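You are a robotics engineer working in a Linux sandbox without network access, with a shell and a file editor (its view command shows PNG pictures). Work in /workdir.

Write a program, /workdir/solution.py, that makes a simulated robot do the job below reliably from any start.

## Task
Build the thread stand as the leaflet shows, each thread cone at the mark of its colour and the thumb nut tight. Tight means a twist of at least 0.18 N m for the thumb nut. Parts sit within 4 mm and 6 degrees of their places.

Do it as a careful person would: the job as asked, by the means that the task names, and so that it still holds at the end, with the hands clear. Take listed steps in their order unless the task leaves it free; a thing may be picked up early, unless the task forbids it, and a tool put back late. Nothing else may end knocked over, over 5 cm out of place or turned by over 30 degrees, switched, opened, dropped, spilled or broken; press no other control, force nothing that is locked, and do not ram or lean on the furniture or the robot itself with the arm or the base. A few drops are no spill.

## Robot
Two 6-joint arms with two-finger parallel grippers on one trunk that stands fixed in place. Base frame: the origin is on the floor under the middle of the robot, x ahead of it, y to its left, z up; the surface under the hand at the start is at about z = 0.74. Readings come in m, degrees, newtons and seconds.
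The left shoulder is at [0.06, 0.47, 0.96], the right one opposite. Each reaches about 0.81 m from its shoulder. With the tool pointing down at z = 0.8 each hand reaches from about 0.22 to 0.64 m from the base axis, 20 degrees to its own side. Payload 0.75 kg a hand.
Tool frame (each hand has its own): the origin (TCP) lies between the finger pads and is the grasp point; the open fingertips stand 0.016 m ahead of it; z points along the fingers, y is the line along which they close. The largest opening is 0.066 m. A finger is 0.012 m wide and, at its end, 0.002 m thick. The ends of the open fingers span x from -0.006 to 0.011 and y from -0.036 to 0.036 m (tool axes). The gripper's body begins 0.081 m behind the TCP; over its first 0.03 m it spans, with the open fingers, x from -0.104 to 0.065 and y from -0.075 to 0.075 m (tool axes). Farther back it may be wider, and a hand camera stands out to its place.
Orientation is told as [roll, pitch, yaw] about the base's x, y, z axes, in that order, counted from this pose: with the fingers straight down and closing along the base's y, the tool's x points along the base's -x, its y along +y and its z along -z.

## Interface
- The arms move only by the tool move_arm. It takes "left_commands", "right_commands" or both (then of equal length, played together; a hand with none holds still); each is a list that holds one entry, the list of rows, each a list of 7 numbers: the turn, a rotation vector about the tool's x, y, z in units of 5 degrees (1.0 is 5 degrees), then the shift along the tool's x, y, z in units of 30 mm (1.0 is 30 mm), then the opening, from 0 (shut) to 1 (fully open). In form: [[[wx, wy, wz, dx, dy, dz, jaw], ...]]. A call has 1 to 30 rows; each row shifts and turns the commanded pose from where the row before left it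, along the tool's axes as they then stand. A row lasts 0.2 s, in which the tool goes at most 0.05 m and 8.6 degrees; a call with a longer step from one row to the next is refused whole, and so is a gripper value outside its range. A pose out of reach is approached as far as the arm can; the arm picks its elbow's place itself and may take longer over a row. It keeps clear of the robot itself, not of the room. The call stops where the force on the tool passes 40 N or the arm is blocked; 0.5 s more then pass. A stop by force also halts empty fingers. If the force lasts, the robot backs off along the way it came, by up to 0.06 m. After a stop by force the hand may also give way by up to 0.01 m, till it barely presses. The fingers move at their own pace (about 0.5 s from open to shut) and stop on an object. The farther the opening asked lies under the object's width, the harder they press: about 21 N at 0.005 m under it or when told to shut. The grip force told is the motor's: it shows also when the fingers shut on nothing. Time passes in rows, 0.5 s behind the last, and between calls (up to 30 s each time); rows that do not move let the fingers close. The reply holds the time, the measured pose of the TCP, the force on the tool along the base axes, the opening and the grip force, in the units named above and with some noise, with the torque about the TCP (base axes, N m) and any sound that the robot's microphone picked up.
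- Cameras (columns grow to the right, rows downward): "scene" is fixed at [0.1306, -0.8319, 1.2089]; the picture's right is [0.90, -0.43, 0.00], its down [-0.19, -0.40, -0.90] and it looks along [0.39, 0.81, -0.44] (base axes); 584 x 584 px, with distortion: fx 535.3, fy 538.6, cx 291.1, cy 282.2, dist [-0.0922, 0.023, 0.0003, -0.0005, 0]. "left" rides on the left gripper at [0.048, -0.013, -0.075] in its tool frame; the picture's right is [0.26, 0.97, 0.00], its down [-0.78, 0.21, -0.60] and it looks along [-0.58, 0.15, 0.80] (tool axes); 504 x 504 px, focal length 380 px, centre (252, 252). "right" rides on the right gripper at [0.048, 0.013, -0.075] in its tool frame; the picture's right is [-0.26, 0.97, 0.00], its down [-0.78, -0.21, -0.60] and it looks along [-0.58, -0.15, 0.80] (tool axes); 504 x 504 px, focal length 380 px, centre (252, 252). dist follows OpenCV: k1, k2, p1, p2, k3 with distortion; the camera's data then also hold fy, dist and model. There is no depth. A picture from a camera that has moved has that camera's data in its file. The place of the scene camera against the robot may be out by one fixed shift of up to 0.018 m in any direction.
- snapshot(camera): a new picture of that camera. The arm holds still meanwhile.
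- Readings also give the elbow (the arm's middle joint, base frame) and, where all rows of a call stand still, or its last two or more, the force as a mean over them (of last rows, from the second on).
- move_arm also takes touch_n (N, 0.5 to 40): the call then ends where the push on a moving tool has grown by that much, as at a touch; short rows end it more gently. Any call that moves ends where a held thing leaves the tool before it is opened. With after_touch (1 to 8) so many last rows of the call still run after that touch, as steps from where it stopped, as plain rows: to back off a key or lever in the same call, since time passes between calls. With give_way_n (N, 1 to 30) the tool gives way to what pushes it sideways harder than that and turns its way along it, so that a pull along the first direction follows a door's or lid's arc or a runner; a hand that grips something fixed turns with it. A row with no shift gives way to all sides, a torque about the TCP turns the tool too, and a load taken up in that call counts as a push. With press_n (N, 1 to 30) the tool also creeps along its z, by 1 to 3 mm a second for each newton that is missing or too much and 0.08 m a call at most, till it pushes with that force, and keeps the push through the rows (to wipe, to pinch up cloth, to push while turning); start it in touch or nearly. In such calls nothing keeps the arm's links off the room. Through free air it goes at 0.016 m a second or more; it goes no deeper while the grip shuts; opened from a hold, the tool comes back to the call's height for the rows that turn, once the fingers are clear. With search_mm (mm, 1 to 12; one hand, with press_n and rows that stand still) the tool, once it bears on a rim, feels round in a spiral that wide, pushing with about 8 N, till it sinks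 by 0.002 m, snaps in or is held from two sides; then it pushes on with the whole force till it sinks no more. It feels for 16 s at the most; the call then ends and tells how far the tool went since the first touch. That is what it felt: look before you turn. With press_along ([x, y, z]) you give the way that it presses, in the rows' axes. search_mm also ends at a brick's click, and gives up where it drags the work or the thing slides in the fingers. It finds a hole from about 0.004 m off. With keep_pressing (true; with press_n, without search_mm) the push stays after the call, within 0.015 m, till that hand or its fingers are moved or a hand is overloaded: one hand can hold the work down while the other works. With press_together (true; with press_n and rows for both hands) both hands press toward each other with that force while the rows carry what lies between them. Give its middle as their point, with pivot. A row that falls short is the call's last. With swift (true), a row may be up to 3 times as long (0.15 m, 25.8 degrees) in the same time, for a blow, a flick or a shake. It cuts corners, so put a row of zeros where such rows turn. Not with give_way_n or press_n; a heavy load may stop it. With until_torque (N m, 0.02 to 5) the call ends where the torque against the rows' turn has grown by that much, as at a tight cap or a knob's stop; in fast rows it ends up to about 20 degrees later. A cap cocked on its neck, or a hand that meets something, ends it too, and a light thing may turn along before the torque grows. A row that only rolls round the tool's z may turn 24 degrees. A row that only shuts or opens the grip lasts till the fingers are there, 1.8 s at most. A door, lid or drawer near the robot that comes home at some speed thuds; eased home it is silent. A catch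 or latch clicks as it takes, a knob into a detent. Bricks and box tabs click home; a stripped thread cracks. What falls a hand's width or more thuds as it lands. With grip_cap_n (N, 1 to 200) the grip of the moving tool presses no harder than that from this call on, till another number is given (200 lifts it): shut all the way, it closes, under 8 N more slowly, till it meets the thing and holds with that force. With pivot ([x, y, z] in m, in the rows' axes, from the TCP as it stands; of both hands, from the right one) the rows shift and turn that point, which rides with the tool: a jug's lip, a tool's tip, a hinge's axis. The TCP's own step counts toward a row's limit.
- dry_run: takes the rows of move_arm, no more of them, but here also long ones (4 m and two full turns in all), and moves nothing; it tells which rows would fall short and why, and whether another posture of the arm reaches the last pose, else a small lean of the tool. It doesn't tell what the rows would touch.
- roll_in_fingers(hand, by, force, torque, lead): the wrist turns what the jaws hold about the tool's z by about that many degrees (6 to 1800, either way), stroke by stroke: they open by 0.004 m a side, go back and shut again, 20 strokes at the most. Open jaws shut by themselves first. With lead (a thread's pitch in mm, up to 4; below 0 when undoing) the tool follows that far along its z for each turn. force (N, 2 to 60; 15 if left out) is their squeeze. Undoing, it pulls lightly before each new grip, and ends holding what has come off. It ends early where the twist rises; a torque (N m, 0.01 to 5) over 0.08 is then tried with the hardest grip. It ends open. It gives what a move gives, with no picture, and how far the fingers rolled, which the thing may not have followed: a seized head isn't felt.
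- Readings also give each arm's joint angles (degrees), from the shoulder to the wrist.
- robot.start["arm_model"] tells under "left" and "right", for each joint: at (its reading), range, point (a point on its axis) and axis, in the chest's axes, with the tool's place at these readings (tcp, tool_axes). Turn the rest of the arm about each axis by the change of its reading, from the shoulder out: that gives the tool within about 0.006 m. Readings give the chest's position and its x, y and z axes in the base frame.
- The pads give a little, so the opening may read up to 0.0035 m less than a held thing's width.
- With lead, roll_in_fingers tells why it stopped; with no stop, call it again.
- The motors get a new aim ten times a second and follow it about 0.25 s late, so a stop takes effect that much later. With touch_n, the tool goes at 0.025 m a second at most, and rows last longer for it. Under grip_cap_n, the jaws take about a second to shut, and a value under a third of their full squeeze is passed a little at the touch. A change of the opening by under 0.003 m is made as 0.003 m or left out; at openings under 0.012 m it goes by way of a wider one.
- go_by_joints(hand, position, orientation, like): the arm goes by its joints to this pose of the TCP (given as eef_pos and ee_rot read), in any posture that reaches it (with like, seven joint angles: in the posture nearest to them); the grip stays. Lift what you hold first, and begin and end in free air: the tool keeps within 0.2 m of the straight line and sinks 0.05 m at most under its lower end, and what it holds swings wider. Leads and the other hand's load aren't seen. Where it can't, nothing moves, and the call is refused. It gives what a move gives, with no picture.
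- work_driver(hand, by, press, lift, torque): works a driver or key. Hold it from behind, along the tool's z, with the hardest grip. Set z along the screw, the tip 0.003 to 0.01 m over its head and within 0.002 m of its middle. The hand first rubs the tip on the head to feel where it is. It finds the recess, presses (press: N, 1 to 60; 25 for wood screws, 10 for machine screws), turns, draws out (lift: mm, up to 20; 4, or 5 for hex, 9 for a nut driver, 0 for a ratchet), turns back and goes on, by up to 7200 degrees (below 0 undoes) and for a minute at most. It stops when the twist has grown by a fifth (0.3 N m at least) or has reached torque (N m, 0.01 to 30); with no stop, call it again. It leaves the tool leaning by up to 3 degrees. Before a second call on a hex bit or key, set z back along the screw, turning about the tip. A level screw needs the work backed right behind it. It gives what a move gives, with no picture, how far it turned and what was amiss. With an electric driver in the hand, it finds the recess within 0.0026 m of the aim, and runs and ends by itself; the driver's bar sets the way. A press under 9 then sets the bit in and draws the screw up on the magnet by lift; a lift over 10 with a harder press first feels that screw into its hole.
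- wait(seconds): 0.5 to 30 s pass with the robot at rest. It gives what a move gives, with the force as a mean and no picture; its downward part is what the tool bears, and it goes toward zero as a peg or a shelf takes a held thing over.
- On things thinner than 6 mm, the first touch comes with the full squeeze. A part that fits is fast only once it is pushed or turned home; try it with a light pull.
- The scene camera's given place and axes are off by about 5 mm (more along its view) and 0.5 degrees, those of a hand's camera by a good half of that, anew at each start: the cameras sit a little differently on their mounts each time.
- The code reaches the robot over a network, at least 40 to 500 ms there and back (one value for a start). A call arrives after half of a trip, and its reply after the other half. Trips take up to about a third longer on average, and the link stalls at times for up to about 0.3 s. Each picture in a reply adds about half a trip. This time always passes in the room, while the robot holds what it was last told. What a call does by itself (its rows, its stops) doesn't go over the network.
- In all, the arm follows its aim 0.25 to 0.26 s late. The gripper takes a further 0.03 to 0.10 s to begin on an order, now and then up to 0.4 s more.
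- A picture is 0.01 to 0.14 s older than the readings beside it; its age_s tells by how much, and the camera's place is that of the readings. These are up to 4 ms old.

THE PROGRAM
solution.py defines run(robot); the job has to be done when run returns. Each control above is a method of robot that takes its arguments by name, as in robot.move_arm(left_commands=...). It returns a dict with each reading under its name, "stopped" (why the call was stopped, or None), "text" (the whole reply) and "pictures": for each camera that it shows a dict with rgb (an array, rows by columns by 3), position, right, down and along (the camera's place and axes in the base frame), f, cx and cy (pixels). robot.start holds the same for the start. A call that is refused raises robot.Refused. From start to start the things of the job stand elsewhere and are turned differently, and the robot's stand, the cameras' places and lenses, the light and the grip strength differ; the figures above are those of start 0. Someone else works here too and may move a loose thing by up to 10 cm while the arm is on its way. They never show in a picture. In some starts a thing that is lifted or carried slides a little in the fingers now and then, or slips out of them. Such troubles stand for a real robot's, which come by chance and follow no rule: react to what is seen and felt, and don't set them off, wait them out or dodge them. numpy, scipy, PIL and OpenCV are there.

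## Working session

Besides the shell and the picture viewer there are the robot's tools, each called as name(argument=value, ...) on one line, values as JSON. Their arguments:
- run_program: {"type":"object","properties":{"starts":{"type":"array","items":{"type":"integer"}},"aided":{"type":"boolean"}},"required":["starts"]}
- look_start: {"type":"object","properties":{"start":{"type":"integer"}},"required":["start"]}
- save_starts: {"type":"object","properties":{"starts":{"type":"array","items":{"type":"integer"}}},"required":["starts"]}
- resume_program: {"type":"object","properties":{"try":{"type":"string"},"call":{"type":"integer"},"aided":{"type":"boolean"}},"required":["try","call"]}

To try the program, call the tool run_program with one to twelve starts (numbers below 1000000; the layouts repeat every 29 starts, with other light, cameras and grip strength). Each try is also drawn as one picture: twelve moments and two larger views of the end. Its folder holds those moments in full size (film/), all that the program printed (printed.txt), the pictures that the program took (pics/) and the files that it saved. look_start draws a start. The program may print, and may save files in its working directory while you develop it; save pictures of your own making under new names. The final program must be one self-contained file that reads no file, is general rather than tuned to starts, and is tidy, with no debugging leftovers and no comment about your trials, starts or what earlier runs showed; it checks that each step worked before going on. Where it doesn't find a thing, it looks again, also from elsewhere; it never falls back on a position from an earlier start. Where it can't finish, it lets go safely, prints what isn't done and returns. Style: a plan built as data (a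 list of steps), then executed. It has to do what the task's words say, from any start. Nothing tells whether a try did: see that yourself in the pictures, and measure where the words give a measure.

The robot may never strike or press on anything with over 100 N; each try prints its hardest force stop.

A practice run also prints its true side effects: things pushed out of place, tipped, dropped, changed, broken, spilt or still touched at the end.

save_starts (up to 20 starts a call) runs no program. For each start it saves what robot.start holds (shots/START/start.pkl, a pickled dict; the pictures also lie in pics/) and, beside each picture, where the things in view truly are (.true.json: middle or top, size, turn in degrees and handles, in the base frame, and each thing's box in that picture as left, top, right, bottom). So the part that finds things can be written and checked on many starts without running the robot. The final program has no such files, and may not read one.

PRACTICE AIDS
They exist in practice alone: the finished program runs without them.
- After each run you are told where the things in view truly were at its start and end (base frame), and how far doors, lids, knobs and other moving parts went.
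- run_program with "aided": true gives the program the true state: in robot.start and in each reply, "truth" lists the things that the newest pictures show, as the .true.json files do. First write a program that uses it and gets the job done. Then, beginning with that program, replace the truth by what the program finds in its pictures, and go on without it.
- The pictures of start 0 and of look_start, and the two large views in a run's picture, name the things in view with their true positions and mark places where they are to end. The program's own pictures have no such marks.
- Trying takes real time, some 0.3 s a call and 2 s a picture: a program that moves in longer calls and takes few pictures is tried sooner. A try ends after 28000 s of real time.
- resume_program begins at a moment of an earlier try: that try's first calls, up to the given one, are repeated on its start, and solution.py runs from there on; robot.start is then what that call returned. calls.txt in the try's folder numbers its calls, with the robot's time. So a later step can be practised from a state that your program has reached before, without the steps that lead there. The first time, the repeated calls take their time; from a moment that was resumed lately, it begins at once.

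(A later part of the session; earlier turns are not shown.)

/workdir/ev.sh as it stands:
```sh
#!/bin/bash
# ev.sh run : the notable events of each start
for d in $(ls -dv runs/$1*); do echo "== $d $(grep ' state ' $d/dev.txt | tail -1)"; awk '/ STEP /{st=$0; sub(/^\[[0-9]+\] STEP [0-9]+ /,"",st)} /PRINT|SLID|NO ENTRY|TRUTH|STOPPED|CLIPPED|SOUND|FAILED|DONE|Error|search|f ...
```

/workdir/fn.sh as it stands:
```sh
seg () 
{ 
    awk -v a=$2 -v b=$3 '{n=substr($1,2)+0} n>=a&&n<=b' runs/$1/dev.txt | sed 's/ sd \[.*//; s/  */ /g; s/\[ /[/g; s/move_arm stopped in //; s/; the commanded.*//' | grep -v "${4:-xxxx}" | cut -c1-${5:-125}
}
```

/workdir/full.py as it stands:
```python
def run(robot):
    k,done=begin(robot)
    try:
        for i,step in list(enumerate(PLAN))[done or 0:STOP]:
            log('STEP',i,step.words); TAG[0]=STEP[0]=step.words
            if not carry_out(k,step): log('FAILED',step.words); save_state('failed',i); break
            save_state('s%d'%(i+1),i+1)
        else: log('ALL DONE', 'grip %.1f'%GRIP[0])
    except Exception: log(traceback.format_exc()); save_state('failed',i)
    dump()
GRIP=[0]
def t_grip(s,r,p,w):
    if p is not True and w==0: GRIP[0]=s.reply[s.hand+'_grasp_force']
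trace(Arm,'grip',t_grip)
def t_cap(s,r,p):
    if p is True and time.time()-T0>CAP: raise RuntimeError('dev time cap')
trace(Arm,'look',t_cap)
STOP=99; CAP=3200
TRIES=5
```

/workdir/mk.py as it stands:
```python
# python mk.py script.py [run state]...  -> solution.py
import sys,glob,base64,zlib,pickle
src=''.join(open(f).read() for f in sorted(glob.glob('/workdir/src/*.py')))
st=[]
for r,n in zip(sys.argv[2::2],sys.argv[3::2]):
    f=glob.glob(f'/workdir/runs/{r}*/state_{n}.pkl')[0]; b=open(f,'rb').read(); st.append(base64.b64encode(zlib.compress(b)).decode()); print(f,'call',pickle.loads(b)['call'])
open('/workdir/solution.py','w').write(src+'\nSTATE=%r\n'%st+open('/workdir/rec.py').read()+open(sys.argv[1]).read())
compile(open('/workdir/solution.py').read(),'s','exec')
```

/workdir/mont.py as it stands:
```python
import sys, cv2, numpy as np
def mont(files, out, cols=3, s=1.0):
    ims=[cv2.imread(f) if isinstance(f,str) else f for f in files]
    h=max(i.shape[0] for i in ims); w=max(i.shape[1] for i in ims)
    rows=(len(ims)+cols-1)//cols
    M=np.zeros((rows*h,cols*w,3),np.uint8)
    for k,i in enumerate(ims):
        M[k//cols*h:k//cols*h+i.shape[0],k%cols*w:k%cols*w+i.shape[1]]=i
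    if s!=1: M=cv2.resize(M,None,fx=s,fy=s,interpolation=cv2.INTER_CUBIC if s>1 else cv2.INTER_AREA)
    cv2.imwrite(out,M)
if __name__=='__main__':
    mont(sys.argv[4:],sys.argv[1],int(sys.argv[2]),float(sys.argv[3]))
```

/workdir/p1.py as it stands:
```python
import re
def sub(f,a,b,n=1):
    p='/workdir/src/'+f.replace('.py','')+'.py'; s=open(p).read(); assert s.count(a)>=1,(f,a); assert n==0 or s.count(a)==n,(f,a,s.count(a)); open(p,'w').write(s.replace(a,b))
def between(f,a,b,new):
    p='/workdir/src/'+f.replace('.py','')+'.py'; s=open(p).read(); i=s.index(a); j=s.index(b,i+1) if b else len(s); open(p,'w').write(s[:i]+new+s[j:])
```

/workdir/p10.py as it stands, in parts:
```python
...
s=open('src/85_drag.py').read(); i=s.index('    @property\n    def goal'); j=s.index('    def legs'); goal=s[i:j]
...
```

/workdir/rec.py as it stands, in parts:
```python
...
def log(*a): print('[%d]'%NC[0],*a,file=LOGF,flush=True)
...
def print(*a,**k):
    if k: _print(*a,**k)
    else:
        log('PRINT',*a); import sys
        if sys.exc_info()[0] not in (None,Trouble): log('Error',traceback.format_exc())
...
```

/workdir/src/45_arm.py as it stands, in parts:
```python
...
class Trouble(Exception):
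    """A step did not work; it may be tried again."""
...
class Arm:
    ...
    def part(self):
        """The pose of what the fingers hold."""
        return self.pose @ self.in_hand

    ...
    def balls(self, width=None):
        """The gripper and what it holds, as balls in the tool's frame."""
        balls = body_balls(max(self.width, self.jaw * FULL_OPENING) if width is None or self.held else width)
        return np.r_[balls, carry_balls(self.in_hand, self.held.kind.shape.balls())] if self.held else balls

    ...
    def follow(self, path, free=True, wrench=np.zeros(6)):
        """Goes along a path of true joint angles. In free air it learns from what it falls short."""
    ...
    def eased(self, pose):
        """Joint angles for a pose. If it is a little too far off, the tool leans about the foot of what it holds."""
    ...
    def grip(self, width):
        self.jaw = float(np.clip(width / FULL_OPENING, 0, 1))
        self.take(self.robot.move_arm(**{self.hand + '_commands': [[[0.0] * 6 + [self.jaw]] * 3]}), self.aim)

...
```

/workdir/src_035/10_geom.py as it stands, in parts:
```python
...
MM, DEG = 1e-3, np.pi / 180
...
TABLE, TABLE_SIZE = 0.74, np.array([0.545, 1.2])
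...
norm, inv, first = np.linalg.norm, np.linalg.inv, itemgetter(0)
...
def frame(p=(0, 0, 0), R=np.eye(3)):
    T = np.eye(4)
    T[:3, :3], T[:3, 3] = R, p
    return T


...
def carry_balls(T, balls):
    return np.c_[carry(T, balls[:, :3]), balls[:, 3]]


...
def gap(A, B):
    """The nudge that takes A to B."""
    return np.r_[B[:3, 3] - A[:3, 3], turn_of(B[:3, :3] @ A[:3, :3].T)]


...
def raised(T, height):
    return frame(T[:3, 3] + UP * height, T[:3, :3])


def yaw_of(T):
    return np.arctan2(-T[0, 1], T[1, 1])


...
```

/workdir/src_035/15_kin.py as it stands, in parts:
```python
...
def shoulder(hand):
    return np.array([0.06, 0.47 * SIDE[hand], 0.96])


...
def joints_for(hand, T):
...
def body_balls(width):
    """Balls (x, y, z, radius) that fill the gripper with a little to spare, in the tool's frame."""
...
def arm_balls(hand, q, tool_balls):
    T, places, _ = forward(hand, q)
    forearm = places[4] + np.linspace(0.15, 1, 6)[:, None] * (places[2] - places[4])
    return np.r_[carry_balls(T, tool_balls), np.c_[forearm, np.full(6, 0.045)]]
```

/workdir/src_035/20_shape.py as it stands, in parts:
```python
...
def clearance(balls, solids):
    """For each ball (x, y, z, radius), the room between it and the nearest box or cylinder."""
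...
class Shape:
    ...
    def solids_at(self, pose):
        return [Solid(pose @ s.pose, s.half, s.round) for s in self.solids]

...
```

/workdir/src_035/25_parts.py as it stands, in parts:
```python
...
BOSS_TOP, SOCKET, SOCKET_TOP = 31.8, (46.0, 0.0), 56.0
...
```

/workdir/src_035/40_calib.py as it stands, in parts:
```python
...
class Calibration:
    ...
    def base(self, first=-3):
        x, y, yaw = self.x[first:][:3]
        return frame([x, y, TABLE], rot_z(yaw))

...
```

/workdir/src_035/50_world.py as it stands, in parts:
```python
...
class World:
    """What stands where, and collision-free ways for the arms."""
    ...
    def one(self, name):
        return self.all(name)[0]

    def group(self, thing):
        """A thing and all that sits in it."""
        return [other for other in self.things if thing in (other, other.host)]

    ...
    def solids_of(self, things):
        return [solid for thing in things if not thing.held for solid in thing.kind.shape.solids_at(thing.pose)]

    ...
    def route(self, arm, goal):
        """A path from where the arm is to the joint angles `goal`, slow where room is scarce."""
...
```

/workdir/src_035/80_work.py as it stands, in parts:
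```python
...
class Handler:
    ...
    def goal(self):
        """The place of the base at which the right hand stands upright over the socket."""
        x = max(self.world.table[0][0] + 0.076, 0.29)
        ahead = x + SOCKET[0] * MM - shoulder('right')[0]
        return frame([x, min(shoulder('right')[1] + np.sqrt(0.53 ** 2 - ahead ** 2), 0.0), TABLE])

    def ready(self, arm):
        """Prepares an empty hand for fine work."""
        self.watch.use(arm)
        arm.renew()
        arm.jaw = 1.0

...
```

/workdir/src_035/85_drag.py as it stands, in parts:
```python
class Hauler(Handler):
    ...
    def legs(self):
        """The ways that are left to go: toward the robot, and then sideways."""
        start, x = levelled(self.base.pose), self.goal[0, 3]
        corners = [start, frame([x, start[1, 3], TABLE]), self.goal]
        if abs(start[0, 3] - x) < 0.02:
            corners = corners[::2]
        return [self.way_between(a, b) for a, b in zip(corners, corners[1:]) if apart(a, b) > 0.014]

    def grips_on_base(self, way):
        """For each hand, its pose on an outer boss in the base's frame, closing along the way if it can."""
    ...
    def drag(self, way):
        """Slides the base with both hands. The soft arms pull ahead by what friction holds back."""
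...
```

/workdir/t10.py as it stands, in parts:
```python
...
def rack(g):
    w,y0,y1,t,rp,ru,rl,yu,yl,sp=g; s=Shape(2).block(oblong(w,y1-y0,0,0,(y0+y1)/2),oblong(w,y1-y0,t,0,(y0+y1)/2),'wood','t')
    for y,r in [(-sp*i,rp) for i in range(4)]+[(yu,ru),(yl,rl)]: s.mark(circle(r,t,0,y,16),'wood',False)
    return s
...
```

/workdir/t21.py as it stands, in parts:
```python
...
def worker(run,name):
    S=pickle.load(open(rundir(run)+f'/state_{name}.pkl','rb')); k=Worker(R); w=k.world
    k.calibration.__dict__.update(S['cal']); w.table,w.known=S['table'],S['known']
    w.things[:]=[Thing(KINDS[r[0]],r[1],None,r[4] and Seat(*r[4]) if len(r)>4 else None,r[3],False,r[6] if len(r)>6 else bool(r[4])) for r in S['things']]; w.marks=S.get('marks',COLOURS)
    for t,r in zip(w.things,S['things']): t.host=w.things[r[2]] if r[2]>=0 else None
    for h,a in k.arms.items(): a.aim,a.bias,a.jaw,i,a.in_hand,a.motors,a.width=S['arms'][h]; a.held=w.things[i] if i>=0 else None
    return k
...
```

run_program(starts=[33,35,39,41,43,44,45,47,48,51], aided=true)

```text
start 33: the program ran to its end; ended at 1849 s after 795 calls; force stops 0; side effects: none; picture: runs/035_start33/film.png
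truly, at the start (base frame, m): thread stand base middle [0.445, 0.037, 0.768], turned -92.0 degrees; spool pin middle [0.5, -0.165, 0.796], turned -90.0 degrees; spool plate middle [0.32, -0.164, 0.744], turned 75.0 degrees; cone holder middle [0.277, 0.333, 0.759], turned 101.0 degrees; blue thread cone middle [0.339, 0.261, 0.795], turned -123.0 degrees; spool pin middle [0.5, -0.2, 0.796], turned -90.0 degrees; spool plate middle [0.287, -0.271, 0.744], turned 107.0 degrees; cone holder middle [0.256, 0.28, 0.759], turned -65.0 degrees; orange thread cone middle [0.612, 0.358, 0.795], turned 100.0 degrees; spool pin middle [0.5, -0.235, 0.796], turned -90.0 degrees; spool plate middle [0.6, -0.241, 0.744], turned -161.0 degrees; cone holder middle [0.352, 0.39, 0.759], turned -58.0 degrees; red thread cone middle [0.432, 0.328, 0.795], turned 92.0 degrees; spool pin middle [0.5, -0.27, 0.796], turned -90.0 degrees; spool plate middle [0.392, -0.302, 0.744], turned 101.0 degrees; cone holder middle [0.467, 0.441, 0.759], turned 40.0 degrees
truly, at the end (base frame, m): thread stand base middle [0.29, -0.021, 0.768], turned -86.0 degrees; spool plate middle [0.275, 0.016, 0.776], turned 33.0 degrees; blue thread cone middle [0.27, 0.089, 0.836], turned -148.0 degrees; orange thread cone middle [0.275, 0.015, 0.836], turned 44.0 degrees; red thread cone middle [0.281, -0.06, 0.836], turned 36.0 degrees; spool plate middle [0.27, 0.089, 0.776], turned -151.0 degrees; green thread cone middle [0.286, -0.133, 0.836], turned 34.0 degrees; lower mast middle [0.336, -0.018, 0.82], turned 4.0 degrees; upper mast middle [0.335, -0.018, 0.914], turned 4.0 degrees; thread guide middle [0.308, -0.02, 0.956], turned -86.0 degrees; thumb nut middle [0.334, -0.018, 0.974],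 turned 179.0 degrees; pin block middle [0.494, -0.264, 0.754], turned -89.0 degrees

start 35: the program ran to its end; ended at 1666 s after 810 calls; force stops 0; side effects: none; picture: runs/035_start35/film.png
truly, at the start (base frame, m): thread stand base middle [0.44, 0.068, 0.768], turned -97.0 degrees; spool pin middle [0.5, -0.165, 0.796], turned -90.0 degrees; spool plate middle [0.422, -0.146, 0.744], turned -122.0 degrees; cone holder middle [0.455, 0.281, 0.759], turned -60.0 degrees; blue thread cone middle [0.334, 0.392, 0.795], turned -119.0 degrees; spool pin middle [0.5, -0.2, 0.796], turned -90.0 degrees; spool plate middle [0.419, -0.264, 0.744], turned -12.0 degrees; cone holder middle [0.224, 0.101, 0.759], turned 112.0 degrees; orange thread cone middle [0.52, 0.315, 0.795], turned -90.0 degrees; spool pin middle [0.5, -0.235, 0.796], turned -90.0 degrees; spool plate middle [0.265, -0.302, 0.744], turned -91.0 degrees; cone holder middle [0.445, 0.439, 0.759], turned -122.0 degrees; red thread cone middle [0.372, 0.301, 0.795], turned 110.0 degrees; spool pin middle [0.5, -0.27, 0.796], turned -90.0 degrees; spool plate middle [0.331, -0.395, 0.744], turned 169.0 degrees; cone holder middle [0.453, 0.342, 0.759], turned 17.0 degrees
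truly, at the end (base frame, m): thread stand base middle [0.286, -0.02, 0.768], turned -87.0 degrees; spool pin middle [0.268, 0.09, 0.802], turned -114.0 degrees; spool plate middle [0.273, 0.016, 0.776], turned -163.0 degrees; blue thread cone middle [0.266, 0.09, 0.836], turned -160.0 degrees; spool plate middle [0.268, 0.091, 0.776], turned 93.0 degrees; orange thread cone middle [0.272, 0.016, 0.836], turned -146.0 degrees; spool plate middle [0.281, -0.131, 0.776], turned 102.0 degrees; red thread cone middle [0.276, -0.058, 0.836], turned 72.0 degrees; spool plate middle [0.276, -0.057, 0.776], turned -157.0 degrees; green thread cone middle [0.282, -0.131, 0.836], turned 126.0 degrees; lower mast middle [0.332, -0.018, 0.82], turned 3.0 degrees; upper mast middle [0.331, -0.018, 0.914], turned 3.0 degrees; thread guide middle [0.304, -0.019, 0.956], turned -88.0 degrees; thumb nut middle [0.33, -0.018, 0.974], turned -38.0 degrees; pin block middle [0.495, -0.264, 0.754], turned -90.0 degrees

start 39: the program ran to its end; ended at 1693 s after 822 calls; force stops 0; side effects: none; picture: runs/035_start39/film.png
truly, at the start (base frame, m): thread stand base middle [0.454, 0.052, 0.768], turned -87.0 degrees; spool pin middle [0.477, -0.15, 0.796], turned -86.0 degrees; spool plate middle [0.579, -0.281, 0.744], turned -113.0 degrees; cone holder middle [0.35, 0.449, 0.759], turned -160.0 degrees; blue thread cone middle [0.415, 0.377, 0.795], turned -115.0 degrees; spool pin middle [0.48, -0.185, 0.796], turned -86.0 degrees; spool plate middle [0.362, -0.177, 0.744], turned 3.0 degrees; cone holder middle [0.377, 0.29, 0.759], turned -22.0 degrees; orange thread cone middle [0.5, 0.321, 0.795], turned 53.0 degrees; spool pin middle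 [0.483, -0.22, 0.796], turned -86.0 degrees; spool plate middle [0.288, -0.361, 0.744], turned 99.0 degrees; cone holder middle [0.29, 0.336, 0.759], turned -113.0 degrees; red thread cone middle [0.269, 0.251, 0.795], turned -5.0 degrees; spool pin middle [0.485, -0.255, 0.796], turned -86.0 degrees; spool plate middle [0.398, -0.422, 0.744], turned -37.0 degrees; cone holder middle [0.286, 0.393, 0.759], turned -127.0 degrees
truly, at the end (base frame, m): thread stand base middle [0.293, -0.02, 0.768], turned -87.0 degrees; spool plate middle [0.278, 0.016, 0.776], turned -125.0 degrees; blue thread cone middle [0.274, 0.09, 0.836], turned -159.0 degrees; spool plate middle [0.274, 0.091, 0.776], turned 96.0 degrees; orange thread cone middle [0.279, 0.015, 0.836], turned -2.0 degrees; spool plate middle [0.287, -0.131, 0.776], turned 117.0 degrees; red thread cone middle [0.284, -0.057, 0.836], turned -48.0 degrees; spool plate middle [0.283, -0.057, 0.776], turned 11.0 degrees; green thread cone middle [0.287, -0.131, 0.836], turned -71.0 degrees; lower mast middle [0.338, -0.017, 0.82], turned 3.0 degrees; upper mast middle [0.337, -0.017, 0.914], turned 4.0 degrees; thread guide middle [0.31, -0.019, 0.956], turned -87.0 degrees; thumb nut middle [0.337, -0.017, 0.974], turned -45.0 degrees; pin block middle [0.479, -0.249, 0.754], turned -84.0 degrees

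start 41: the program ran to its end; ended at 1968 s after 921 calls; force stops 0; side effects: none; picture: runs/035_start41/film.png
truly, at the start (base frame, m): thread stand base middle [0.495, 0.045, 0.768], turned -90.0 degrees; spool pin middle [0.526, -0.196, 0.796], turned -90.0 degrees; spool plate middle [0.446, -0.178, 0.744], turned 159.0 degrees; cone holder middle [0.392, 0.396, 0.759], turned -79.0 degrees; blue thread cone middle [0.488, 0.359, 0.795], turned 121.0 degrees; spool pin middle [0.526, -0.231, 0.796], turned -90.0 degrees; spool plate middle [0.314, -0.194, 0.744], turned -89.0 degrees; cone holder middle [0.305, 0.328, 0.759], turned 67.0 degrees; orange thread cone middle [0.684, 0.365, 0.795], turned 7.0 degrees; spool pin middle [0.525, -0.266, 0.796], turned -90.0 degrees; spool plate middle [0.673, -0.261, 0.744], turned 31.0 degrees; cone holder middle [0.651, 0.482, 0.759], turned 143.0 degrees; red thread cone middle [0.426, 0.275, 0.795], turned 9.0 degrees; spool pin middle [0.525, -0.301, 0.796], turned -90.0 degrees; spool plate middle [0.61, -0.366, 0.744], turned 12.0 degrees; cone holder middle [0.564, 0.309, 0.759], turned 25.0 degrees
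truly, at the end (base frame, m): thread stand base middle [0.325, -0.047, 0.768], turned -86.0 degrees; spool plate middle [0.31, -0.011, 0.776], turned -122.0 degrees; blue thread cone middle [0.305, 0.064, 0.836], turned 80.0 degrees; spool plate middle [0.305, 0.064, 0.776], turned -86.0 degrees; orange thread cone middle [0.312, -0.012, 0.836], turned -38.0 degrees; spool plate middle [0.32, -0.158, 0.776], turned 65.0 degrees; red thread cone middle [0.315, -0.083, 0.836], turned -33.0 degrees; spool plate middle [0.314, -0.085, 0.776], turned 54.0 degrees; green thread cone middle [0.32, -0.157, 0.836], turned -107.0 degrees; lower mast middle [0.37, -0.044, 0.819], turned 5.0 degrees; upper mast middle [0.37, -0.044, 0.914], turned 6.0 degrees; thread guide middle [0.344, -0.046, 0.956], turned -85.0 degrees; thumb nut middle [0.37, -0.044, 0.974], turned -146.0 degrees; pin block middle [0.519, -0.295, 0.754], turned -89.0 degrees

start 43: the program ran to its end; ended at 1862 s after 886 calls; force stops 0; side effects: none; picture: runs/035_start43/film.png
truly, at the start (base frame, m): thread stand base middle [0.495, 0.045, 0.768], turned -90.0 degrees; spool pin middle [0.502, -0.202, 0.796], turned -105.0 degrees; spool plate middle [0.335, -0.238, 0.744], turned -74.0 degrees; cone holder middle [0.55, 0.395, 0.759], turned 87.0 degrees; blue thread cone middle [0.353, 0.297, 0.795], turned -125.0 degrees; spool pin middle [0.493, -0.235, 0.796], turned -105.0 degrees; spool plate middle [0.341, -0.148, 0.744], turned -61.0 degrees; orange thread cone middle [0.611, 0.312, 0.795], turned 158.0 degrees; spool pin middle [0.484, -0.269, 0.796], turned -105.0 degrees; spool plate middle [0.692, -0.25, 0.744], turned 91.0 degrees; cone holder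 middle [0.74, 0.374, 0.759], turned -36.0 degrees; red thread cone middle [0.46, 0.27, 0.795], turned 30.0 degrees; spool pin middle [0.475, -0.303, 0.796], turned -105.0 degrees; spool plate middle [0.669, -0.445, 0.744], turned 167.0 degrees; cone holder middle [0.323, 0.406, 0.759], turned 13.0 degrees; green thread cone middle [0.449, 0.444, 0.795], turned 164.0 degrees
truly, at the end (base frame, m): thread stand base middle [0.322, -0.042, 0.768], turned -85.0 degrees; spool pin middle [0.302, 0.067, 0.802], turned -116.0 degrees; spool plate middle [0.302, 0.068, 0.776], turned -71.0 degrees; blue thread cone middle [0.3, 0.067, 0.836], turned -150.0 degrees; spool plate middle [0.308, -0.006, 0.776], turned 4.0 degrees; orange thread cone middle [0.309, -0.006, 0.836], turned 117.0 degrees; spool plate middle [0.32, -0.153, 0.776], turned -145.0 degrees; red thread cone middle [0.314, -0.083, 0.836], turned -10.0 degrees; spool plate middle [0.314, -0.08, 0.776], turned -146.0 degrees; green thread cone middle [0.319, -0.154, 0.836], turned 113.0 degrees; lower mast middle [0.368, -0.039, 0.819], turned 6.0 degrees; upper mast middle [0.368, -0.039, 0.914], turned 7.0 degrees; thread guide middle [0.342, -0.042, 0.956], turned -84.0 degrees; thumb nut middle [0.368, -0.039, 0.974], turned -16.0 degrees; pin block middle [0.475, -0.296, 0.754], turned -104.0 degrees

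start 44: the program ran to its end; ended at 1727 s after 862 calls; force stops 0; side effects: none; picture: runs/035_start44/film.png
truly, at the start (base frame, m): thread stand base middle [0.488, 0.029, 0.768], turned -93.0 degrees; spool pin middle [0.554, -0.171, 0.796], turned -88.0 degrees; spool plate middle [0.357, -0.237, 0.744], turned 168.0 degrees; cone holder middle [0.402, 0.451, 0.759], turned 20.0 degrees; blue thread cone middle [0.374, 0.381, 0.795], turned -100.0 degrees; spool pin middle [0.555, -0.206, 0.796], turned -88.0 degrees; spool plate middle [0.396, -0.376, 0.744], turned -165.0 degrees; cone holder middle [0.332, 0.314, 0.759], turned -18.0 degrees; orange thread cone middle [0.639, 0.256, 0.795], turned -79.0 degrees; spool pin middle [0.555, -0.241, 0.796], turned -88.0 degrees; spool plate middle [0.471, -0.19, 0.744], turned -130.0 degrees; cone holder middle [0.506, 0.275, 0.759], turned -79.0 degrees; red thread cone middle [0.387, 0.24, 0.795], turned -56.0 degrees; spool pin middle [0.556, -0.276, 0.796], turned -88.0 degrees; spool plate middle [0.315, -0.388, 0.744], turned -4.0 degrees; cone holder middle [0.587, 0.392, 0.759], turned -26.0 degrees
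truly, at the end (base frame, m): thread stand base middle [0.328, -0.051, 0.768], turned -86.0 degrees; spool plate middle [0.309, 0.059, 0.776], turned 172.0 degrees; blue thread cone middle [0.31, 0.058, 0.836], turned -142.0 degrees; spool plate middle [0.314, -0.015, 0.776], turned -72.0 degrees; orange thread cone middle [0.316, -0.016, 0.836], turned -118.0 degrees; red thread cone middle [0.321, -0.089, 0.836], turned -98.0 degrees; spool plate middle [0.323, -0.163, 0.776], turned 31.0 degrees; green thread cone middle [0.325, -0.164, 0.836], turned -108.0 degrees; lower mast middle [0.374, -0.048, 0.82], turned -86.0 degrees; upper mast middle [0.373, -0.048, 0.914], turned 3.0 degrees; thread guide middle [0.345, -0.049, 0.956], turned -88.0 degrees; thumb nut middle [0.372, -0.048, 0.974], turned 115.0 degrees; pin block middle [0.552, -0.269, 0.754], turned -88.0 degrees

start 45: the program ran to its end; ended at 1649 s after 819 calls; force stops 0; side effects: none; picture: runs/035_start45/film.png
truly, at the start (base frame, m): thread stand base middle [0.457, 0.036, 0.768], turned -91.0 degrees; spool pin middle [0.422, -0.184, 0.796], turned -58.0 degrees; spool plate middle [0.33, -0.218, 0.744], turned -72.0 degrees; cone holder middle [0.336, 0.233, 0.759], turned -113.0 degrees; blue thread cone middle [0.396, 0.322, 0.795], turned 8.0 degrees; spool pin middle [0.441, -0.214, 0.796], turned -58.0 degrees; spool plate middle [0.287, -0.378, 0.744], turned -18.0 degrees; cone holder middle [0.368, 0.435, 0.759], turned -26.0 degrees; orange thread cone middle [0.525, 0.347, 0.795], turned -81.0 degrees; spool pin middle [0.459, -0.244, 0.796], turned -58.0 degrees; spool plate middle [0.627, -0.373, 0.744], turned -97.0 degrees; cone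 holder middle [0.465, 0.41, 0.759], turned 23.0 degrees; red thread cone middle [0.491, 0.254, 0.795], turned -115.0 degrees; spool pin middle [0.478, -0.273, 0.796], turned -58.0 degrees; spool plate middle [0.72, -0.26, 0.744], turned -138.0 degrees; cone holder middle [0.301, 0.353, 0.759], turned 77.0 degrees
truly, at the end (base frame, m): thread stand base middle [0.324, -0.041, 0.768], turned -87.0 degrees; spool plate middle [0.309, -0.005, 0.776], turned -24.0 degrees; blue thread cone middle [0.306, 0.068, 0.836], turned -20.0 degrees; spool plate middle [0.314, -0.08, 0.776], turned 16.0 degrees; orange thread cone middle [0.31, -0.005, 0.836], turned -124.0 degrees; spool plate middle [0.305, 0.069, 0.776], turned -65.0 degrees; red thread cone middle [0.313, -0.081, 0.836], turned -155.0 degrees; spool plate middle [0.318, -0.153, 0.776], turned 92.0 degrees; green thread cone middle [0.317, -0.154, 0.836], turned 112.0 degrees; lower mast middle [0.369, -0.039, 0.82], turned 3.0 degrees; upper mast middle [0.368, -0.039, 0.914], turned 3.0 degrees; thread guide middle [0.341, -0.04, 0.956], turned -88.0 degrees; thumb nut middle [0.368, -0.039, 0.974], turned 77.0 degrees; pin block middle [0.475, -0.278, 0.754], turned -57.0 degrees

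start 47: the program ran to its end; ended at 1816 s after 863 calls; force stops 0; side effects: none; picture: runs/035_start47/film.png
truly, at the start (base frame, m): thread stand base middle [0.446, 0.038, 0.768], turned -89.0 degrees; spool pin middle [0.48, -0.157, 0.796], turned -84.0 degrees; cone holder middle [0.436, 0.251, 0.759], turned -180.0 degrees; blue thread cone middle [0.395, 0.35, 0.795], turned -89.0 degrees; spool pin middle [0.483, -0.192, 0.796], turned -84.0 degrees; spool plate middle [0.295, -0.468, 0.744], turned 7.0 degrees; cone holder middle [0.294, 0.422, 0.759], turned -160.0 degrees; orange thread cone middle [0.538, 0.312, 0.795], turned 171.0 degrees; spool pin middle [0.487, -0.226, 0.796], turned -84.0 degrees; spool plate middle [0.579, -0.34, 0.744], turned -14.0 degrees; cone holder middle [0.422, 0.425, 0.759], turned 67.0 degrees; red thread cone middle [0.335, 0.242, 0.795], turned -112.0 degrees; spool pin middle [0.491, -0.261, 0.796], turned -84.0 degrees; spool plate middle [0.311, -0.307, 0.744], turned 27.0 degrees; cone holder middle [0.689, 0.476, 0.759], turned -47.0 degrees; green thread cone middle [0.62, 0.377, 0.795], turned -64.0 degrees
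truly, at the end (base frame, m): thread stand base middle [0.29, -0.026, 0.768], turned -87.0 degrees; spool pin middle [0.272, 0.085, 0.802], turned -115.0 degrees; spool plate middle [0.272, 0.085, 0.776], turned 173.0 degrees; blue thread cone middle [0.271, 0.085, 0.836], turned -129.0 degrees; spool plate middle [0.284, -0.137, 0.776], turned 56.0 degrees; orange thread cone middle [0.275, 0.01, 0.836], turned 128.0 degrees; spool plate middle [0.28, -0.063, 0.776], turned -9.0 degrees; red thread cone middle [0.281, -0.064, 0.836], turned -143.0 degrees; spool plate middle [0.276, 0.011, 0.776], turned 2.0 degrees; green thread cone middle [0.284, -0.136, 0.836], turned -106.0 degrees; lower mast middle [0.336, -0.023, 0.82], turned 4.0 degrees; upper mast middle [0.336, -0.023, 0.914], turned 5.0 degrees; thread guide middle [0.309, -0.025, 0.956], turned -86.0 degrees; thumb nut middle [0.335, -0.023, 0.974], turned 49.0 degrees; pin block middle [0.482, -0.257, 0.754], turned -83.0 degrees

start 48: the program ran to its end; ended at 1996 s after 880 calls; force stops 0; side effects: none; picture: runs/035_start48/film.png
truly, at the start (base frame, m): thread stand base middle [0.498, 0.082, 0.768], turned -88.0 degrees; spool pin middle [0.552, -0.115, 0.796], turned -88.0 degrees; spool plate middle [0.311, -0.331, 0.744], turned 114.0 degrees; cone holder middle [0.374, 0.353, 0.759], turned 32.0 degrees; blue thread cone middle [0.512, 0.39, 0.795], turned -80.0 degrees; spool pin middle [0.553, -0.15, 0.796], turned -88.0 degrees; spool plate middle [0.693, -0.409, 0.744], turned -120.0 degrees; cone holder middle [0.557, 0.3, 0.759], turned -109.0 degrees; orange thread cone middle [0.625, 0.382, 0.795], turned 76.0 degrees; spool pin middle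 [0.555, -0.185, 0.796], turned -88.0 degrees; spool plate middle [0.399, -0.163, 0.744], turned 157.0 degrees; red thread cone middle [0.452, 0.298, 0.795], turned -105.0 degrees; spool pin middle [0.556, -0.22, 0.796], turned -88.0 degrees; spool plate middle [0.415, -0.37, 0.744], turned -57.0 degrees; cone holder middle [0.332, 0.451, 0.759], turned -24.0 degrees; green thread cone middle [0.629, 0.463, 0.795], turned 159.0 degrees
truly, at the end (base frame, m): thread stand base middle [0.327, -0.045, 0.768], turned -88.0 degrees; spool plate middle [0.316, -0.083, 0.776], turned 146.0 degrees; blue thread cone middle [0.311, 0.065, 0.836], turned -125.0 degrees; spool pin middle [0.31, 0.065, 0.802], turned -118.0 degrees; spool plate middle [0.319, -0.156, 0.776], turned -73.0 degrees; orange thread cone middle [0.315, -0.009, 0.836], turned 32.0 degrees; spool plate middle [0.31, 0.064, 0.776], turned 159.0 degrees; red thread cone middle [0.316, -0.082, 0.836], turned -131.0 degrees; spool plate middle [0.314, -0.009, 0.776], turned 34.0 degrees; green thread cone middle [0.32, -0.157, 0.836], turned 121.0 degrees; lower mast middle [0.373, -0.043, 0.819], turned 3.0 degrees; upper mast middle [0.372, -0.043, 0.914], turned 3.0 degrees; thread guide middle [0.346, -0.045, 0.956], turned -87.0 degrees; thumb nut middle [0.372, -0.043, 0.974], turned 113.0 degrees

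start 51: the program ran to its end; ended at 1955 s after 868 calls; force stops 0; side effects: none; picture: runs/035_start51/film.png
truly, at the start (base frame, m): thread stand base middle [0.427, 0.058, 0.768], turned -94.0 degrees; spool pin middle [0.503, -0.167, 0.796], turned -94.0 degrees; spool plate middle [0.269, -0.175, 0.744], turned -100.0 degrees; cone holder middle [0.424, 0.453, 0.759], turned 126.0 degrees; blue thread cone middle [0.442, 0.351, 0.795], turned 101.0 degrees; spool pin middle [0.5, -0.201, 0.796], turned -94.0 degrees; spool plate middle [0.28, -0.399, 0.744], turned -12.0 degrees; cone holder middle [0.589, 0.509, 0.759], turned 128.0 degrees; orange thread cone middle [0.675, 0.321, 0.795], turned 56.0 degrees; spool pin middle [0.498, -0.236, 0.796], turned -94.0 degrees; spool plate middle [0.389, -0.151, 0.744], turned 156.0 degrees; cone holder middle [0.423, 0.275, 0.759], turned -29.0 degrees; red thread cone middle [0.491, 0.263, 0.795], turned -100.0 degrees; spool pin middle [0.495, -0.271, 0.796], turned -94.0 degrees; spool plate middle [0.361, -0.288, 0.744], turned 137.0 degrees; cone holder middle [0.611, 0.398, 0.759], turned 25.0 degrees
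truly, at the end (base frame, m): thread stand base middle [0.287, -0.018, 0.768], turned -87.0 degrees; spool plate middle [0.277, -0.055, 0.776], turned 95.0 degrees; blue thread cone middle [0.27, 0.09, 0.836], turned 57.0 degrees; orange thread cone middle [0.274, 0.017, 0.836], turned 45.0 degrees; spool plate middle [0.269, 0.092, 0.776], turned -109.0 degrees; red thread cone middle [0.276, -0.056, 0.836], turned -143.0 degrees; spool plate middle [0.273, 0.017, 0.776], turned 110.0 degrees; green thread cone middle [0.282, -0.128, 0.836], turned -100.0 degrees; lower mast middle [0.332, -0.016, 0.82], turned 3.0 degrees; upper mast middle [0.331, -0.016, 0.914], turned 3.0 degrees; thread guide middle [0.304, -0.017, 0.956], turned -88.0 degrees; thumb nut middle [0.33, -0.016, 0.974], turned -6.0 degrees; pin block middle [0.491, -0.266, 0.754], turned -93.0 degrees
```

```bash
cd /workdir; ./ev.sh 035 130 16
```

```text
== runs/035_start33 [795] state s25 t=1849 real=1948 cpu=186 mb=463
[252] held v54 True sup 0.69 n 31 [-0.8 -0.1 -4.3] [0.3 -2.7 0. ] SLID pin
[794] PRINT The thumb nut took a twist of about 0.35 N m.
[795] ALL DONE grip 25.0
== runs/035_start35 [810] state s25 t=1666 real=1916 cpu=206 mb=460
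[654] held v117 True sup 0.81 n 111 [-1.9 -0.1 22. ] [0. -0.3 -0.7] SLID upper mast
[809] PRINT The thumb nut took a twist of about 0.37 N m.
[810] ALL DONE grip 30.7
== runs/035_start39 [822] state s25 t=1693 real=1896 cpu=190 mb=459
[821] PRINT The thumb nut took a twist of about 0.39 N m.
[822] ALL DONE grip 33.1
== runs/035_start41 [921] state s25 t=1968 real=2205 cpu=203 mb=463
[212] NO ENTRY pin [0.4 0.7 4.2 -0.1 -0. -0.1]
[525] STOPPED row 5 (left hand): the held thing left the tool
[525] SOUND heard: thud
[525] PRINT holder 1: the left arm was stopped: stopped in row 5 (left hand): the held thing left the tool
[529] search green cone [472.3 -11.1 790.5]
[532] found at [473.8 -7.7 739.7] [0. 0. 1.]
[710] NO ENTRY lower mast [-0.6 -0.2 5.5 -0.4 0.1 -0.2]
[764] STOPPED row 9 (right hand): the held thing left the tool
[764] PRINT guide arm: the right arm was stopped: stopped in row 9 (right hand): the held thing left the tool
[768] search guide arm [352.3 -426.5 789.1]
[771] found at [342.1 -433.6 740.3] [-0. -0. 1.]
[920] PRINT The thumb nut took a twist of about 0.40 N m.
[921] ALL DONE grip 32.3
== runs/035_start43 [886] state s25 t=1862 real=2156 cpu=212 mb=469
[339] TRUTH plate held [668. -444. 785.] off [10.4 9.3 1.5] tilt 1 yaw 167.0
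[390] TRUTH holder [501. 360. 759.] off [-54.1 -29.6 0. ] tilt 0 yaw 87.0
[390] PRINT holder 4: the holder is not at its place
[390] search holder [555.1 389.6 740. ]
[393] found at [503.8 354. 740. ] [-0. 0. 1.]
[464] NO ENTRY holder [1. 1.2 4.1 -0.9 -0.3 -0. ]
[885] PRINT The thumb nut took a twist of about 0.30 N m.
[886] ALL DONE grip 25.7
== runs/035_start44 [862] state s25 t=1727 real=1985 cpu=214 mb=464
[861] PRINT The thumb nut took a twist of about 0.33 N m.
[862] ALL DONE grip 20.8
== runs/035_start45 [819] state s25 t=1649 real=1862 cpu=181 mb=456
[152] TRUTH pin [425. -195. 796.] off [8.3 -11.8 -0.4] tilt 0 yaw -57.0
[152] TRUTH pin [444. -224. 796.] off [8.5 -11.4 -0.4] tilt 0 yaw -57.0
[152] TRUTH pin [464. -253. 796.] off [9.6 -10.9 -0.4] tilt 0 yaw -57.0
[152] TRUTH pin [483. -282. 796.] off [9.8 -10.4 -0.4] tilt 0 yaw -57.0
[402] held v80 True sup 0.89 n 67 [-1.1 -0.2 1.1] [-0.1 4.1 0.1] SLID holder
[818] PRINT The thumb nut took a twist of about 0.31 N m.
[819] ALL DONE grip 32.7
== runs/035_start47 [863] state s25 t=1816 real=1944 cpu=204 mb=468
[566] held v104 True sup 0.77 n 126 [1.1 -0. 6.4] [-0.8 -0.8 0.2] SLID red cone
[779] PRINT thumb nut: the fingers do not come to rest around the thumb nut
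[861] PRINT The thumb nut took a twist of about 0.30 N m.
[863] ALL DONE grip 22.0
== runs/035_start48 [880] state s25 t=1996 real=2116 cpu=217 mb=464
[879] PRINT The thumb nut took a twist of about 0.36 N m.
[880] ALL DONE grip 32.9
== runs/035_start51 [868] state s25 t=1955 real=2093 cpu=200 mb=457
[867] PRINT The thumb nut took a twist of about 0.50 N m.
[868] ALL DONE grip 33.0
```

View /workdir/runs/035_start41/film.png

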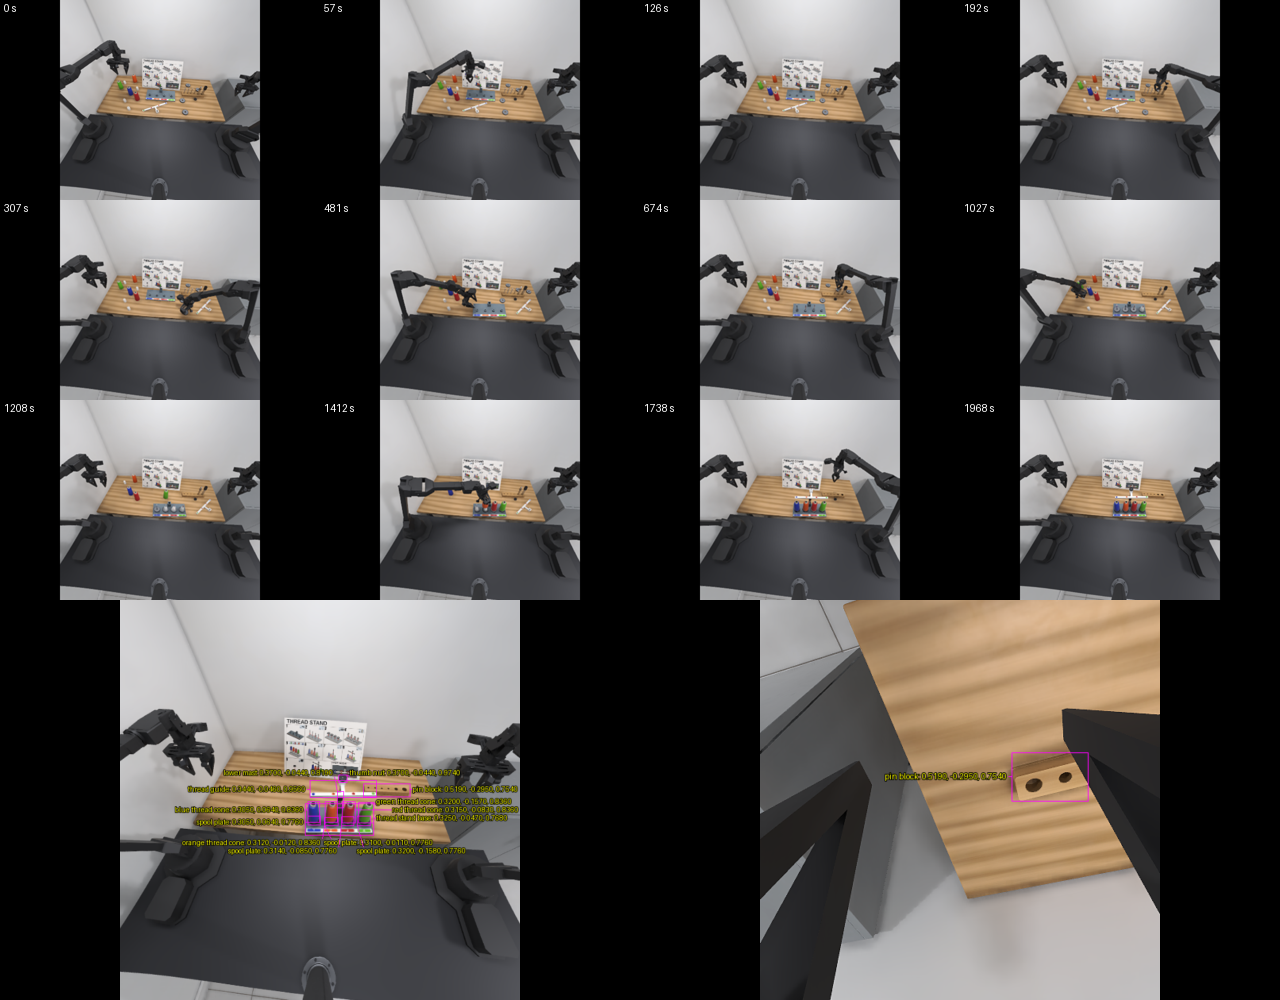

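```bash
cd /workdir
. ./fn.sh; seg 035_start47 745 800 'settle' 110; seg 035_start41 200 222 'settle' 110; seg 035_start41 700 716 settle 110; seg 035_start43 455 470 settle 110
```

```text
[745] roll 230 0.1
[748] alone thumb nut v131 True sup 0.76 n 65 [0.4 0.8 0. -0. 0. 0. ]
[753] roll 230 0.09
[756] alone thumb nut v132 True sup 0.67 n 58 [0.2 -0.2 -0.1 -0. 0. -0. ]
[760] roll 230 0.15
[763] alone thumb nut v133 True sup 0.76 n 66 [0.4 0.2 0.2 0. 0. 0. ]
[768] roll 230 0.12
[771] alone thumb nut v134 True sup 0.73 n 64 [-0.5 -0.2 -0.2 -0. -0. -0. ]
[778] line short [0.3 -0.5 -2.8 -0.5 0.1 -0. ] F [-9.9 -14.9 -7. ]
[779] PRINT thumb nut: the fingers do not come to rest around the thumb nut
[784] line short [-1.2 -1.2 1.3 0.2 -0.1 0.2] F [11.3 16.2 3.5]
[787] alone thumb nut v135 True sup 0.70 n 59 [-0.2 0.1 0.3 -0. 0. 0. ]
[795] roll 230 0.12
[798] alone thumb nut v136 True sup 0.72 n 62 [0.4 -0.1 -0.3 -0. -0. -0. ]
[201] line short [-1.4 0.7 -1.7 0.5 -0. -0. ] F [1.3 0.3 3.3]
[204] line short [1.9 0.7 8.2 0.3 -0.6 -0.3] F [1.4 0.2 -5.4]
[204] width 6.6 in hand [12.6 -0.2 61.3]
[207] held v46 True sup 0.80 n 62 [0.1 0.1 0.8] [-0.2 -0.1 0.1] 
[207] fit base v46 True sup 0.93 n 156 [-0.4 0. 0.2 0. -0.2 -0.1]
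[208] line short [-2.8 3. 7.4 0.5 -0.4 0.2] F [6.7 16.3 -3. ]
[210] line short [-0.3 0.2 -3.7 0.1 0.1 0. ] F [-0.3 -1.4 2.7]
[211] line short [-0.4 -0.2 -5.1 -0.1 0.2 0. ] F [1.1 0.1 2.8]
[212] held v47 True sup 0.75 n 58 [-0.2 0. -1.9] [-0. 0.3 0. ] 
[212] NO ENTRY pin [0.4 0.7 4.2 -0.1 -0. -0.1]
[213] line short [-0. 1.6 3.1 0.5 -0.2 -0. ] F [0.3 1.2 -5.8]
[215] held v48 True sup 0.89 n 69 [0.2 0. -0.1] [-0. 0.1 0. ] 
[215] fit base v48 True sup 0.94 n 159 [-0.1 -0.2 0.1 -0. 0. -0. ]
[216] line short [1.2 1.2 6.1 0.5 -0.2 0.1] F [7.6 16.3 -2.8]
[220] line short [-1.4 -1.6 -6.7 -0.7 0.4 -0.2] F [0.3 0. 6. ]
[221] wiggle 19.0 -> 6.6
[222] line short [-0.6 -0.6 -2.9 0.2 0. -0.3] F [0. -1.7 3.7]
[701] line short [-1.7 -1.5 -6.3 -0.5 0.6 -0. ] F [7.1 9.2 6.8]
[702] wiggle 42.8 -> 34.8
[703] line short [-1.3 -0.6 -3.9 -0.1 0.1 0.1] F [3. 4.3 3.3]
[704] line short [-1.5 -2.9 -12.7 -0.8 0.5 -0.1] F [2.7 4.4 13.1]
[705] wiggle 23.2 -> 17.6
[706] wiggle 17.6 -> 11.4
[707] line short [-0.8 -1.6 -13.4 -0.4 0.2 -0.2] F [0.8 1.4 14.1]
[708] wiggle 10.9 -> 9.1
[709] wiggle 9.1 -> 5.5
[710] held v118 True sup 0.83 n 101 [0.4 0. -0.4] [0. 0.2 0.2] 
[710] NO ENTRY lower mast [-0.6 -0.2 5.5 -0.4 0.1 -0.2]
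[711] line short [-1.2 -1.4 1.2 0.2 -0.1 -0. ] F [1. -0.1 -5.5]
[713] held v119 True sup 0.89 n 109 [-0. -0. 0.1] [-0.1 0.2 -0. ] 
[713] fit base v119 True sup 0.70 n 290 [-0.3 0.1 -0.3 -0.1 -0. 0. ]
[455] wiggle 47.5 -> 42.3
[456] line short [-1.6 1.4 -9.1 0.4 0.2 -0.2] F [-2.7 4.7 2. ]
[457] wiggle 33.1 -> 26.9
[458] line short [-1.9 2. -11.5 0.6 0.3 -0.1] F [0.1 -1.7 3. ]
[459] wiggle 22.2 -> 17.3
[460] wiggle 17.3 -> 11.7
[461] line short [-1.1 1.9 -9.2 0.4 0.4 -0.1] F [1.1 -2.7 3.8]
[462] wiggle 6.7 -> 4.3
[463] wiggle 4.3 -> 4.3
[464] held v85 True sup 0.70 n 53 [0.5 0. 0.3] [0. -1.3 -0. ] 
[464] NO ENTRY holder [1. 1.2 4.1 -0.9 -0.3 -0. ]
[465] line short [-1.2 0.7 -2.2 0.2 0.1 -0.1] F [0.5 -2. -4.1]
[467] held v86 True sup 0.91 n 69 [0. 0. -0.1] [0.1 -0.1 -0. ] 
[467] fit base v86 True sup 0.90 n 518 [0.3 -0. 0.2 -0. -0. -0. ]
[468] line short [-2.3 -0.9 -0.3 0. 0.2 -0.4] F [1.6 -2.4 3.4]
```

```bash
cd /workdir && cat > t56.py <<'E'
from dev import *
from t21 import worker
seen={}
for dr in sorted(glob.glob('runs/03[1345]_start*')+glob.glob('runs/029_start*')):
    run=os.path.basename(dr)
    if os.path.exists(dr+'/state_s1.pkl'): seen[int(run.split('start')[1])%29]=run
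out=[]
for n,run in sorted(seen.items()):
    k=worker(run,'s1'); w=k.world; rack=w.one('rack'); legs=k.legs()
    B=carry_balls(rack.pose,rack.kind.shape.balls(0)); B[:,2]=TABLE
    room=[min(clearance(B,[k.base.kind.shape.solids_at(p)[0]]).min() for p in way[len(way)//3:])/MM for way in legs]
    hands=[]
    for way in legs:
        g=k.grips_on_base(way); hands.append(min(clearance(arm_balls('right',joints_for('right',p@g['right']),body_balls(.03)),w.solids_of(w.group(rack))).min() for p in way)/MM)
    e=worker(run,'s4').world.one('base').pose
    out.append('%d front %d goal %s rack %s hand %s end off %s yaw %.0f'%(n,w.table[0][0]/MM,(k.goal[:2,3]/MM).round(),np.round(room),np.round(hands),((e-k.goal)[:2,3]/MM).round(),yaw_of(e)/DEG))
print('\n'.join(out))
E
python t56.py
```

```text
0 front 198 goal [290. -18.] rack [ 59. 100.] hand [ 69. 100.] end off [-0. -6.] yaw 3
1 front 246 goal [322. -39.] rack [ 52. 100.] hand [ 32. 100.] end off [-0. -3.] yaw 1
2 front 198 goal [290. -18.] rack [ 74. 100.] hand [ 74. 100.] end off [ 0. -5.] yaw 3
3 front 150 goal [290. -18.] rack [31. 78.] hand [38. 73.] end off [-0. -3.] yaw 3
4 front 198 goal [290. -18.] rack [ 42. 100.] hand [ 43. 100.] end off [ 0. -6.] yaw 3
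5 front 246 goal [322. -39.] rack [ 37. 100.] hand [ 32. 100.] end off [-0. -5.] yaw 4
6 front 206 goal [290. -18.] rack [ 72. 100.] hand [ 70. 100.] end off [ 0. -4.] yaw 3
7 front 198 goal [290. -18.] rack [ 89. 100.] hand [ 89. 100.] end off [ 1. -5.] yaw 3
8 front 194 goal [290. -18.] rack [30. 84.] hand [ 6. 78.] end off [-0. -1.] yaw 0
9 front 202 goal [290. -18.] rack [ 33. 100.] hand [ 38. 100.] end off [ 1. -7.] yaw 3
10 front 198 goal [290. -18.] rack [35. 93.] hand [ 16. 100.] end off [ 0. -5.] yaw 3
11 front 246 goal [322. -39.] rack [ 53. 100.] hand [ 30. 100.] end off [ 1. -4.] yaw 3
12 front 250 goal [326. -42.] rack [ 70. 100.] hand [ 47. 100.] end off [-0. -5.] yaw 4
13 front 302 goal [378. -85.] rack [ 74. 100.] hand [ 35. 100.] end off [ 1. -1.] yaw 1
14 front 246 goal [322. -39.] rack [73. 85.] hand [48. 86.] end off [-1. -5.] yaw 4
15 front 254 goal [330. -45.] rack [ 52. 100.] hand [ 39. 100.] end off [-0. -6.] yaw 4
16 front 242 goal [318. -36.] rack [43.  6.] hand [21. 24.] end off [ 0. -5.] yaw 4
17 front 198 goal [290. -18.] rack [ 35. 100.] hand [ 37. 100.] end off [ 2. -6.] yaw 2
18 front 198 goal [290. -18.] rack [ 28. 100.] hand [ 21. 100.] end off [ 2. -5.] yaw 4
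19 front 254 goal [330. -45.] rack [ 36. 100.] hand [ 19. 100.] end off [-0. -3.] yaw 2
20 front 342 goal [ 418. -127.] rack [100. 100.] hand [ 77. 100.] end off [ 1. -0.] yaw -0
21 front 202 goal [290. -18.] rack [ 42. 100.] hand [ 36. 100.] end off [ 1. -4.] yaw 2
22 front 206 goal [290. -18.] rack [ 70. 100.] hand [ 71. 100.] end off [ 2. -3.] yaw 3
23 front 310 goal [386. -92.] rack [ 43. 100.] hand [ 10. 100.] end off [-1. -3.] yaw 2
24 front 198 goal [290. -18.] rack [ 92. 100.] hand [ 69. 100.] end off [  1. -10.] yaw 6
25 front 202 goal [290. -18.] rack [ 37. 100.] hand [ 43. 100.] end off [ 1. -6.] yaw 4
26 front 198 goal [290. -18.] rack [ 52. 100.] hand [ 48. 100.] end off [-0. -5.] yaw 3
27 front 250 goal [326. -42.] rack [ 60. 100.] hand [ 50. 100.] end off [-1. -4.] yaw 4
28 front 254 goal [330. -45.] rack [61. 58.] hand [19. 56.] end off [-0. -3.] yaw 3
```

```bash
cd /workdir && cat > p27.py <<'E'
from p1 import sub,between
between('80_work','''        """The place of the base at which''',"    def ready(",'''        """The place of the base, clear of the rack, at which the right hand stands upright over the socket."""
        rack, options = self.world.one('rack'), []
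        balls = carry_balls(raised(rack.pose, -0.025), rack.kind.shape.balls(0))
        for nearer, reach in product((0, 0.012, 0.024), (0.53, 0.545, 0.56)):
            x = max(self.world.table[0][0] + 0.076 - nearer, 0.29)
            y = shoulder('right')[1] + np.sqrt(reach ** 2 - (x + SOCKET[0] * MM - shoulder('right')[0]) ** 2)
            pose = frame([x, min(y, 0.0), TABLE])
            room = clearance(balls, self.base.kind.shape.solids_at(pose)[:1]).min()
            options.append((10 * max(0, 0.022 - room) + nearer + 2 * reach, pose))
        return min(options, key=first)[1]

''')
E
python p27.py; python t56.py | grep '^16\|^8 \|^28'
cat > chaos.py <<'E'
_go=World.go; DROPS={}; CR=[None]
def go(s,arm,pose):
    n=arm.held and arm.held.kind.name.replace(arm.held.kind.paint+' cone','cone')
    if n in DROPS and arm.pose[2,3]<.93 and norm(gap(arm.pose,pose)[:2])>.06:
        DROPS[n]-=1
        if DROPS[n]<0:
            del DROPS[n]; path=s.route(arm,arm.eased(pose)); arm.follow(path[:1+int(CR[0].uniform(0,.55)*len(path))])
            log('PRINT INJECTED drop of',n,arm.part[:3,3]/MM); arm.grip(arm.width+.014); arm.grip(0); raise Trouble('dropped')
    return _go(s,arm,pose)
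World.go=go
_run=run
def run(robot):
    r=CR[0]=np.random.default_rng(int(abs(robot.start['left_eef_pos'][0]*1e4+robot.start['right_eef_pos'][1]*1e6)))
    for names in (['pin','plate','holder'],['holder','cone','lower mast','upper mast','thumb nut']):
        n=str(r.choice(names)); DROPS[n]=int(r.integers(4)) if n in ('pin','plate','holder','cone') else 0
    _run(robot)
CAP=4000
E
cat full.py chaos.py > full_chaos.py; rm -rf src_036; cp -r src src_036; python mk.py full_chaos.py
```

```text
8 front 194 goal [290. -18.] rack [30. 84.] hand [ 6. 78.] end off [-0. -1.] yaw 0
16 front 242 goal [294. -20.] rack [43. 32.] hand [18. 45.] end off [ 24. -21.] yaw 4
28 front 254 goal [330. -45.] rack [61. 58.] hand [19. 56.] end off [-0. -3.] yaw 3
```

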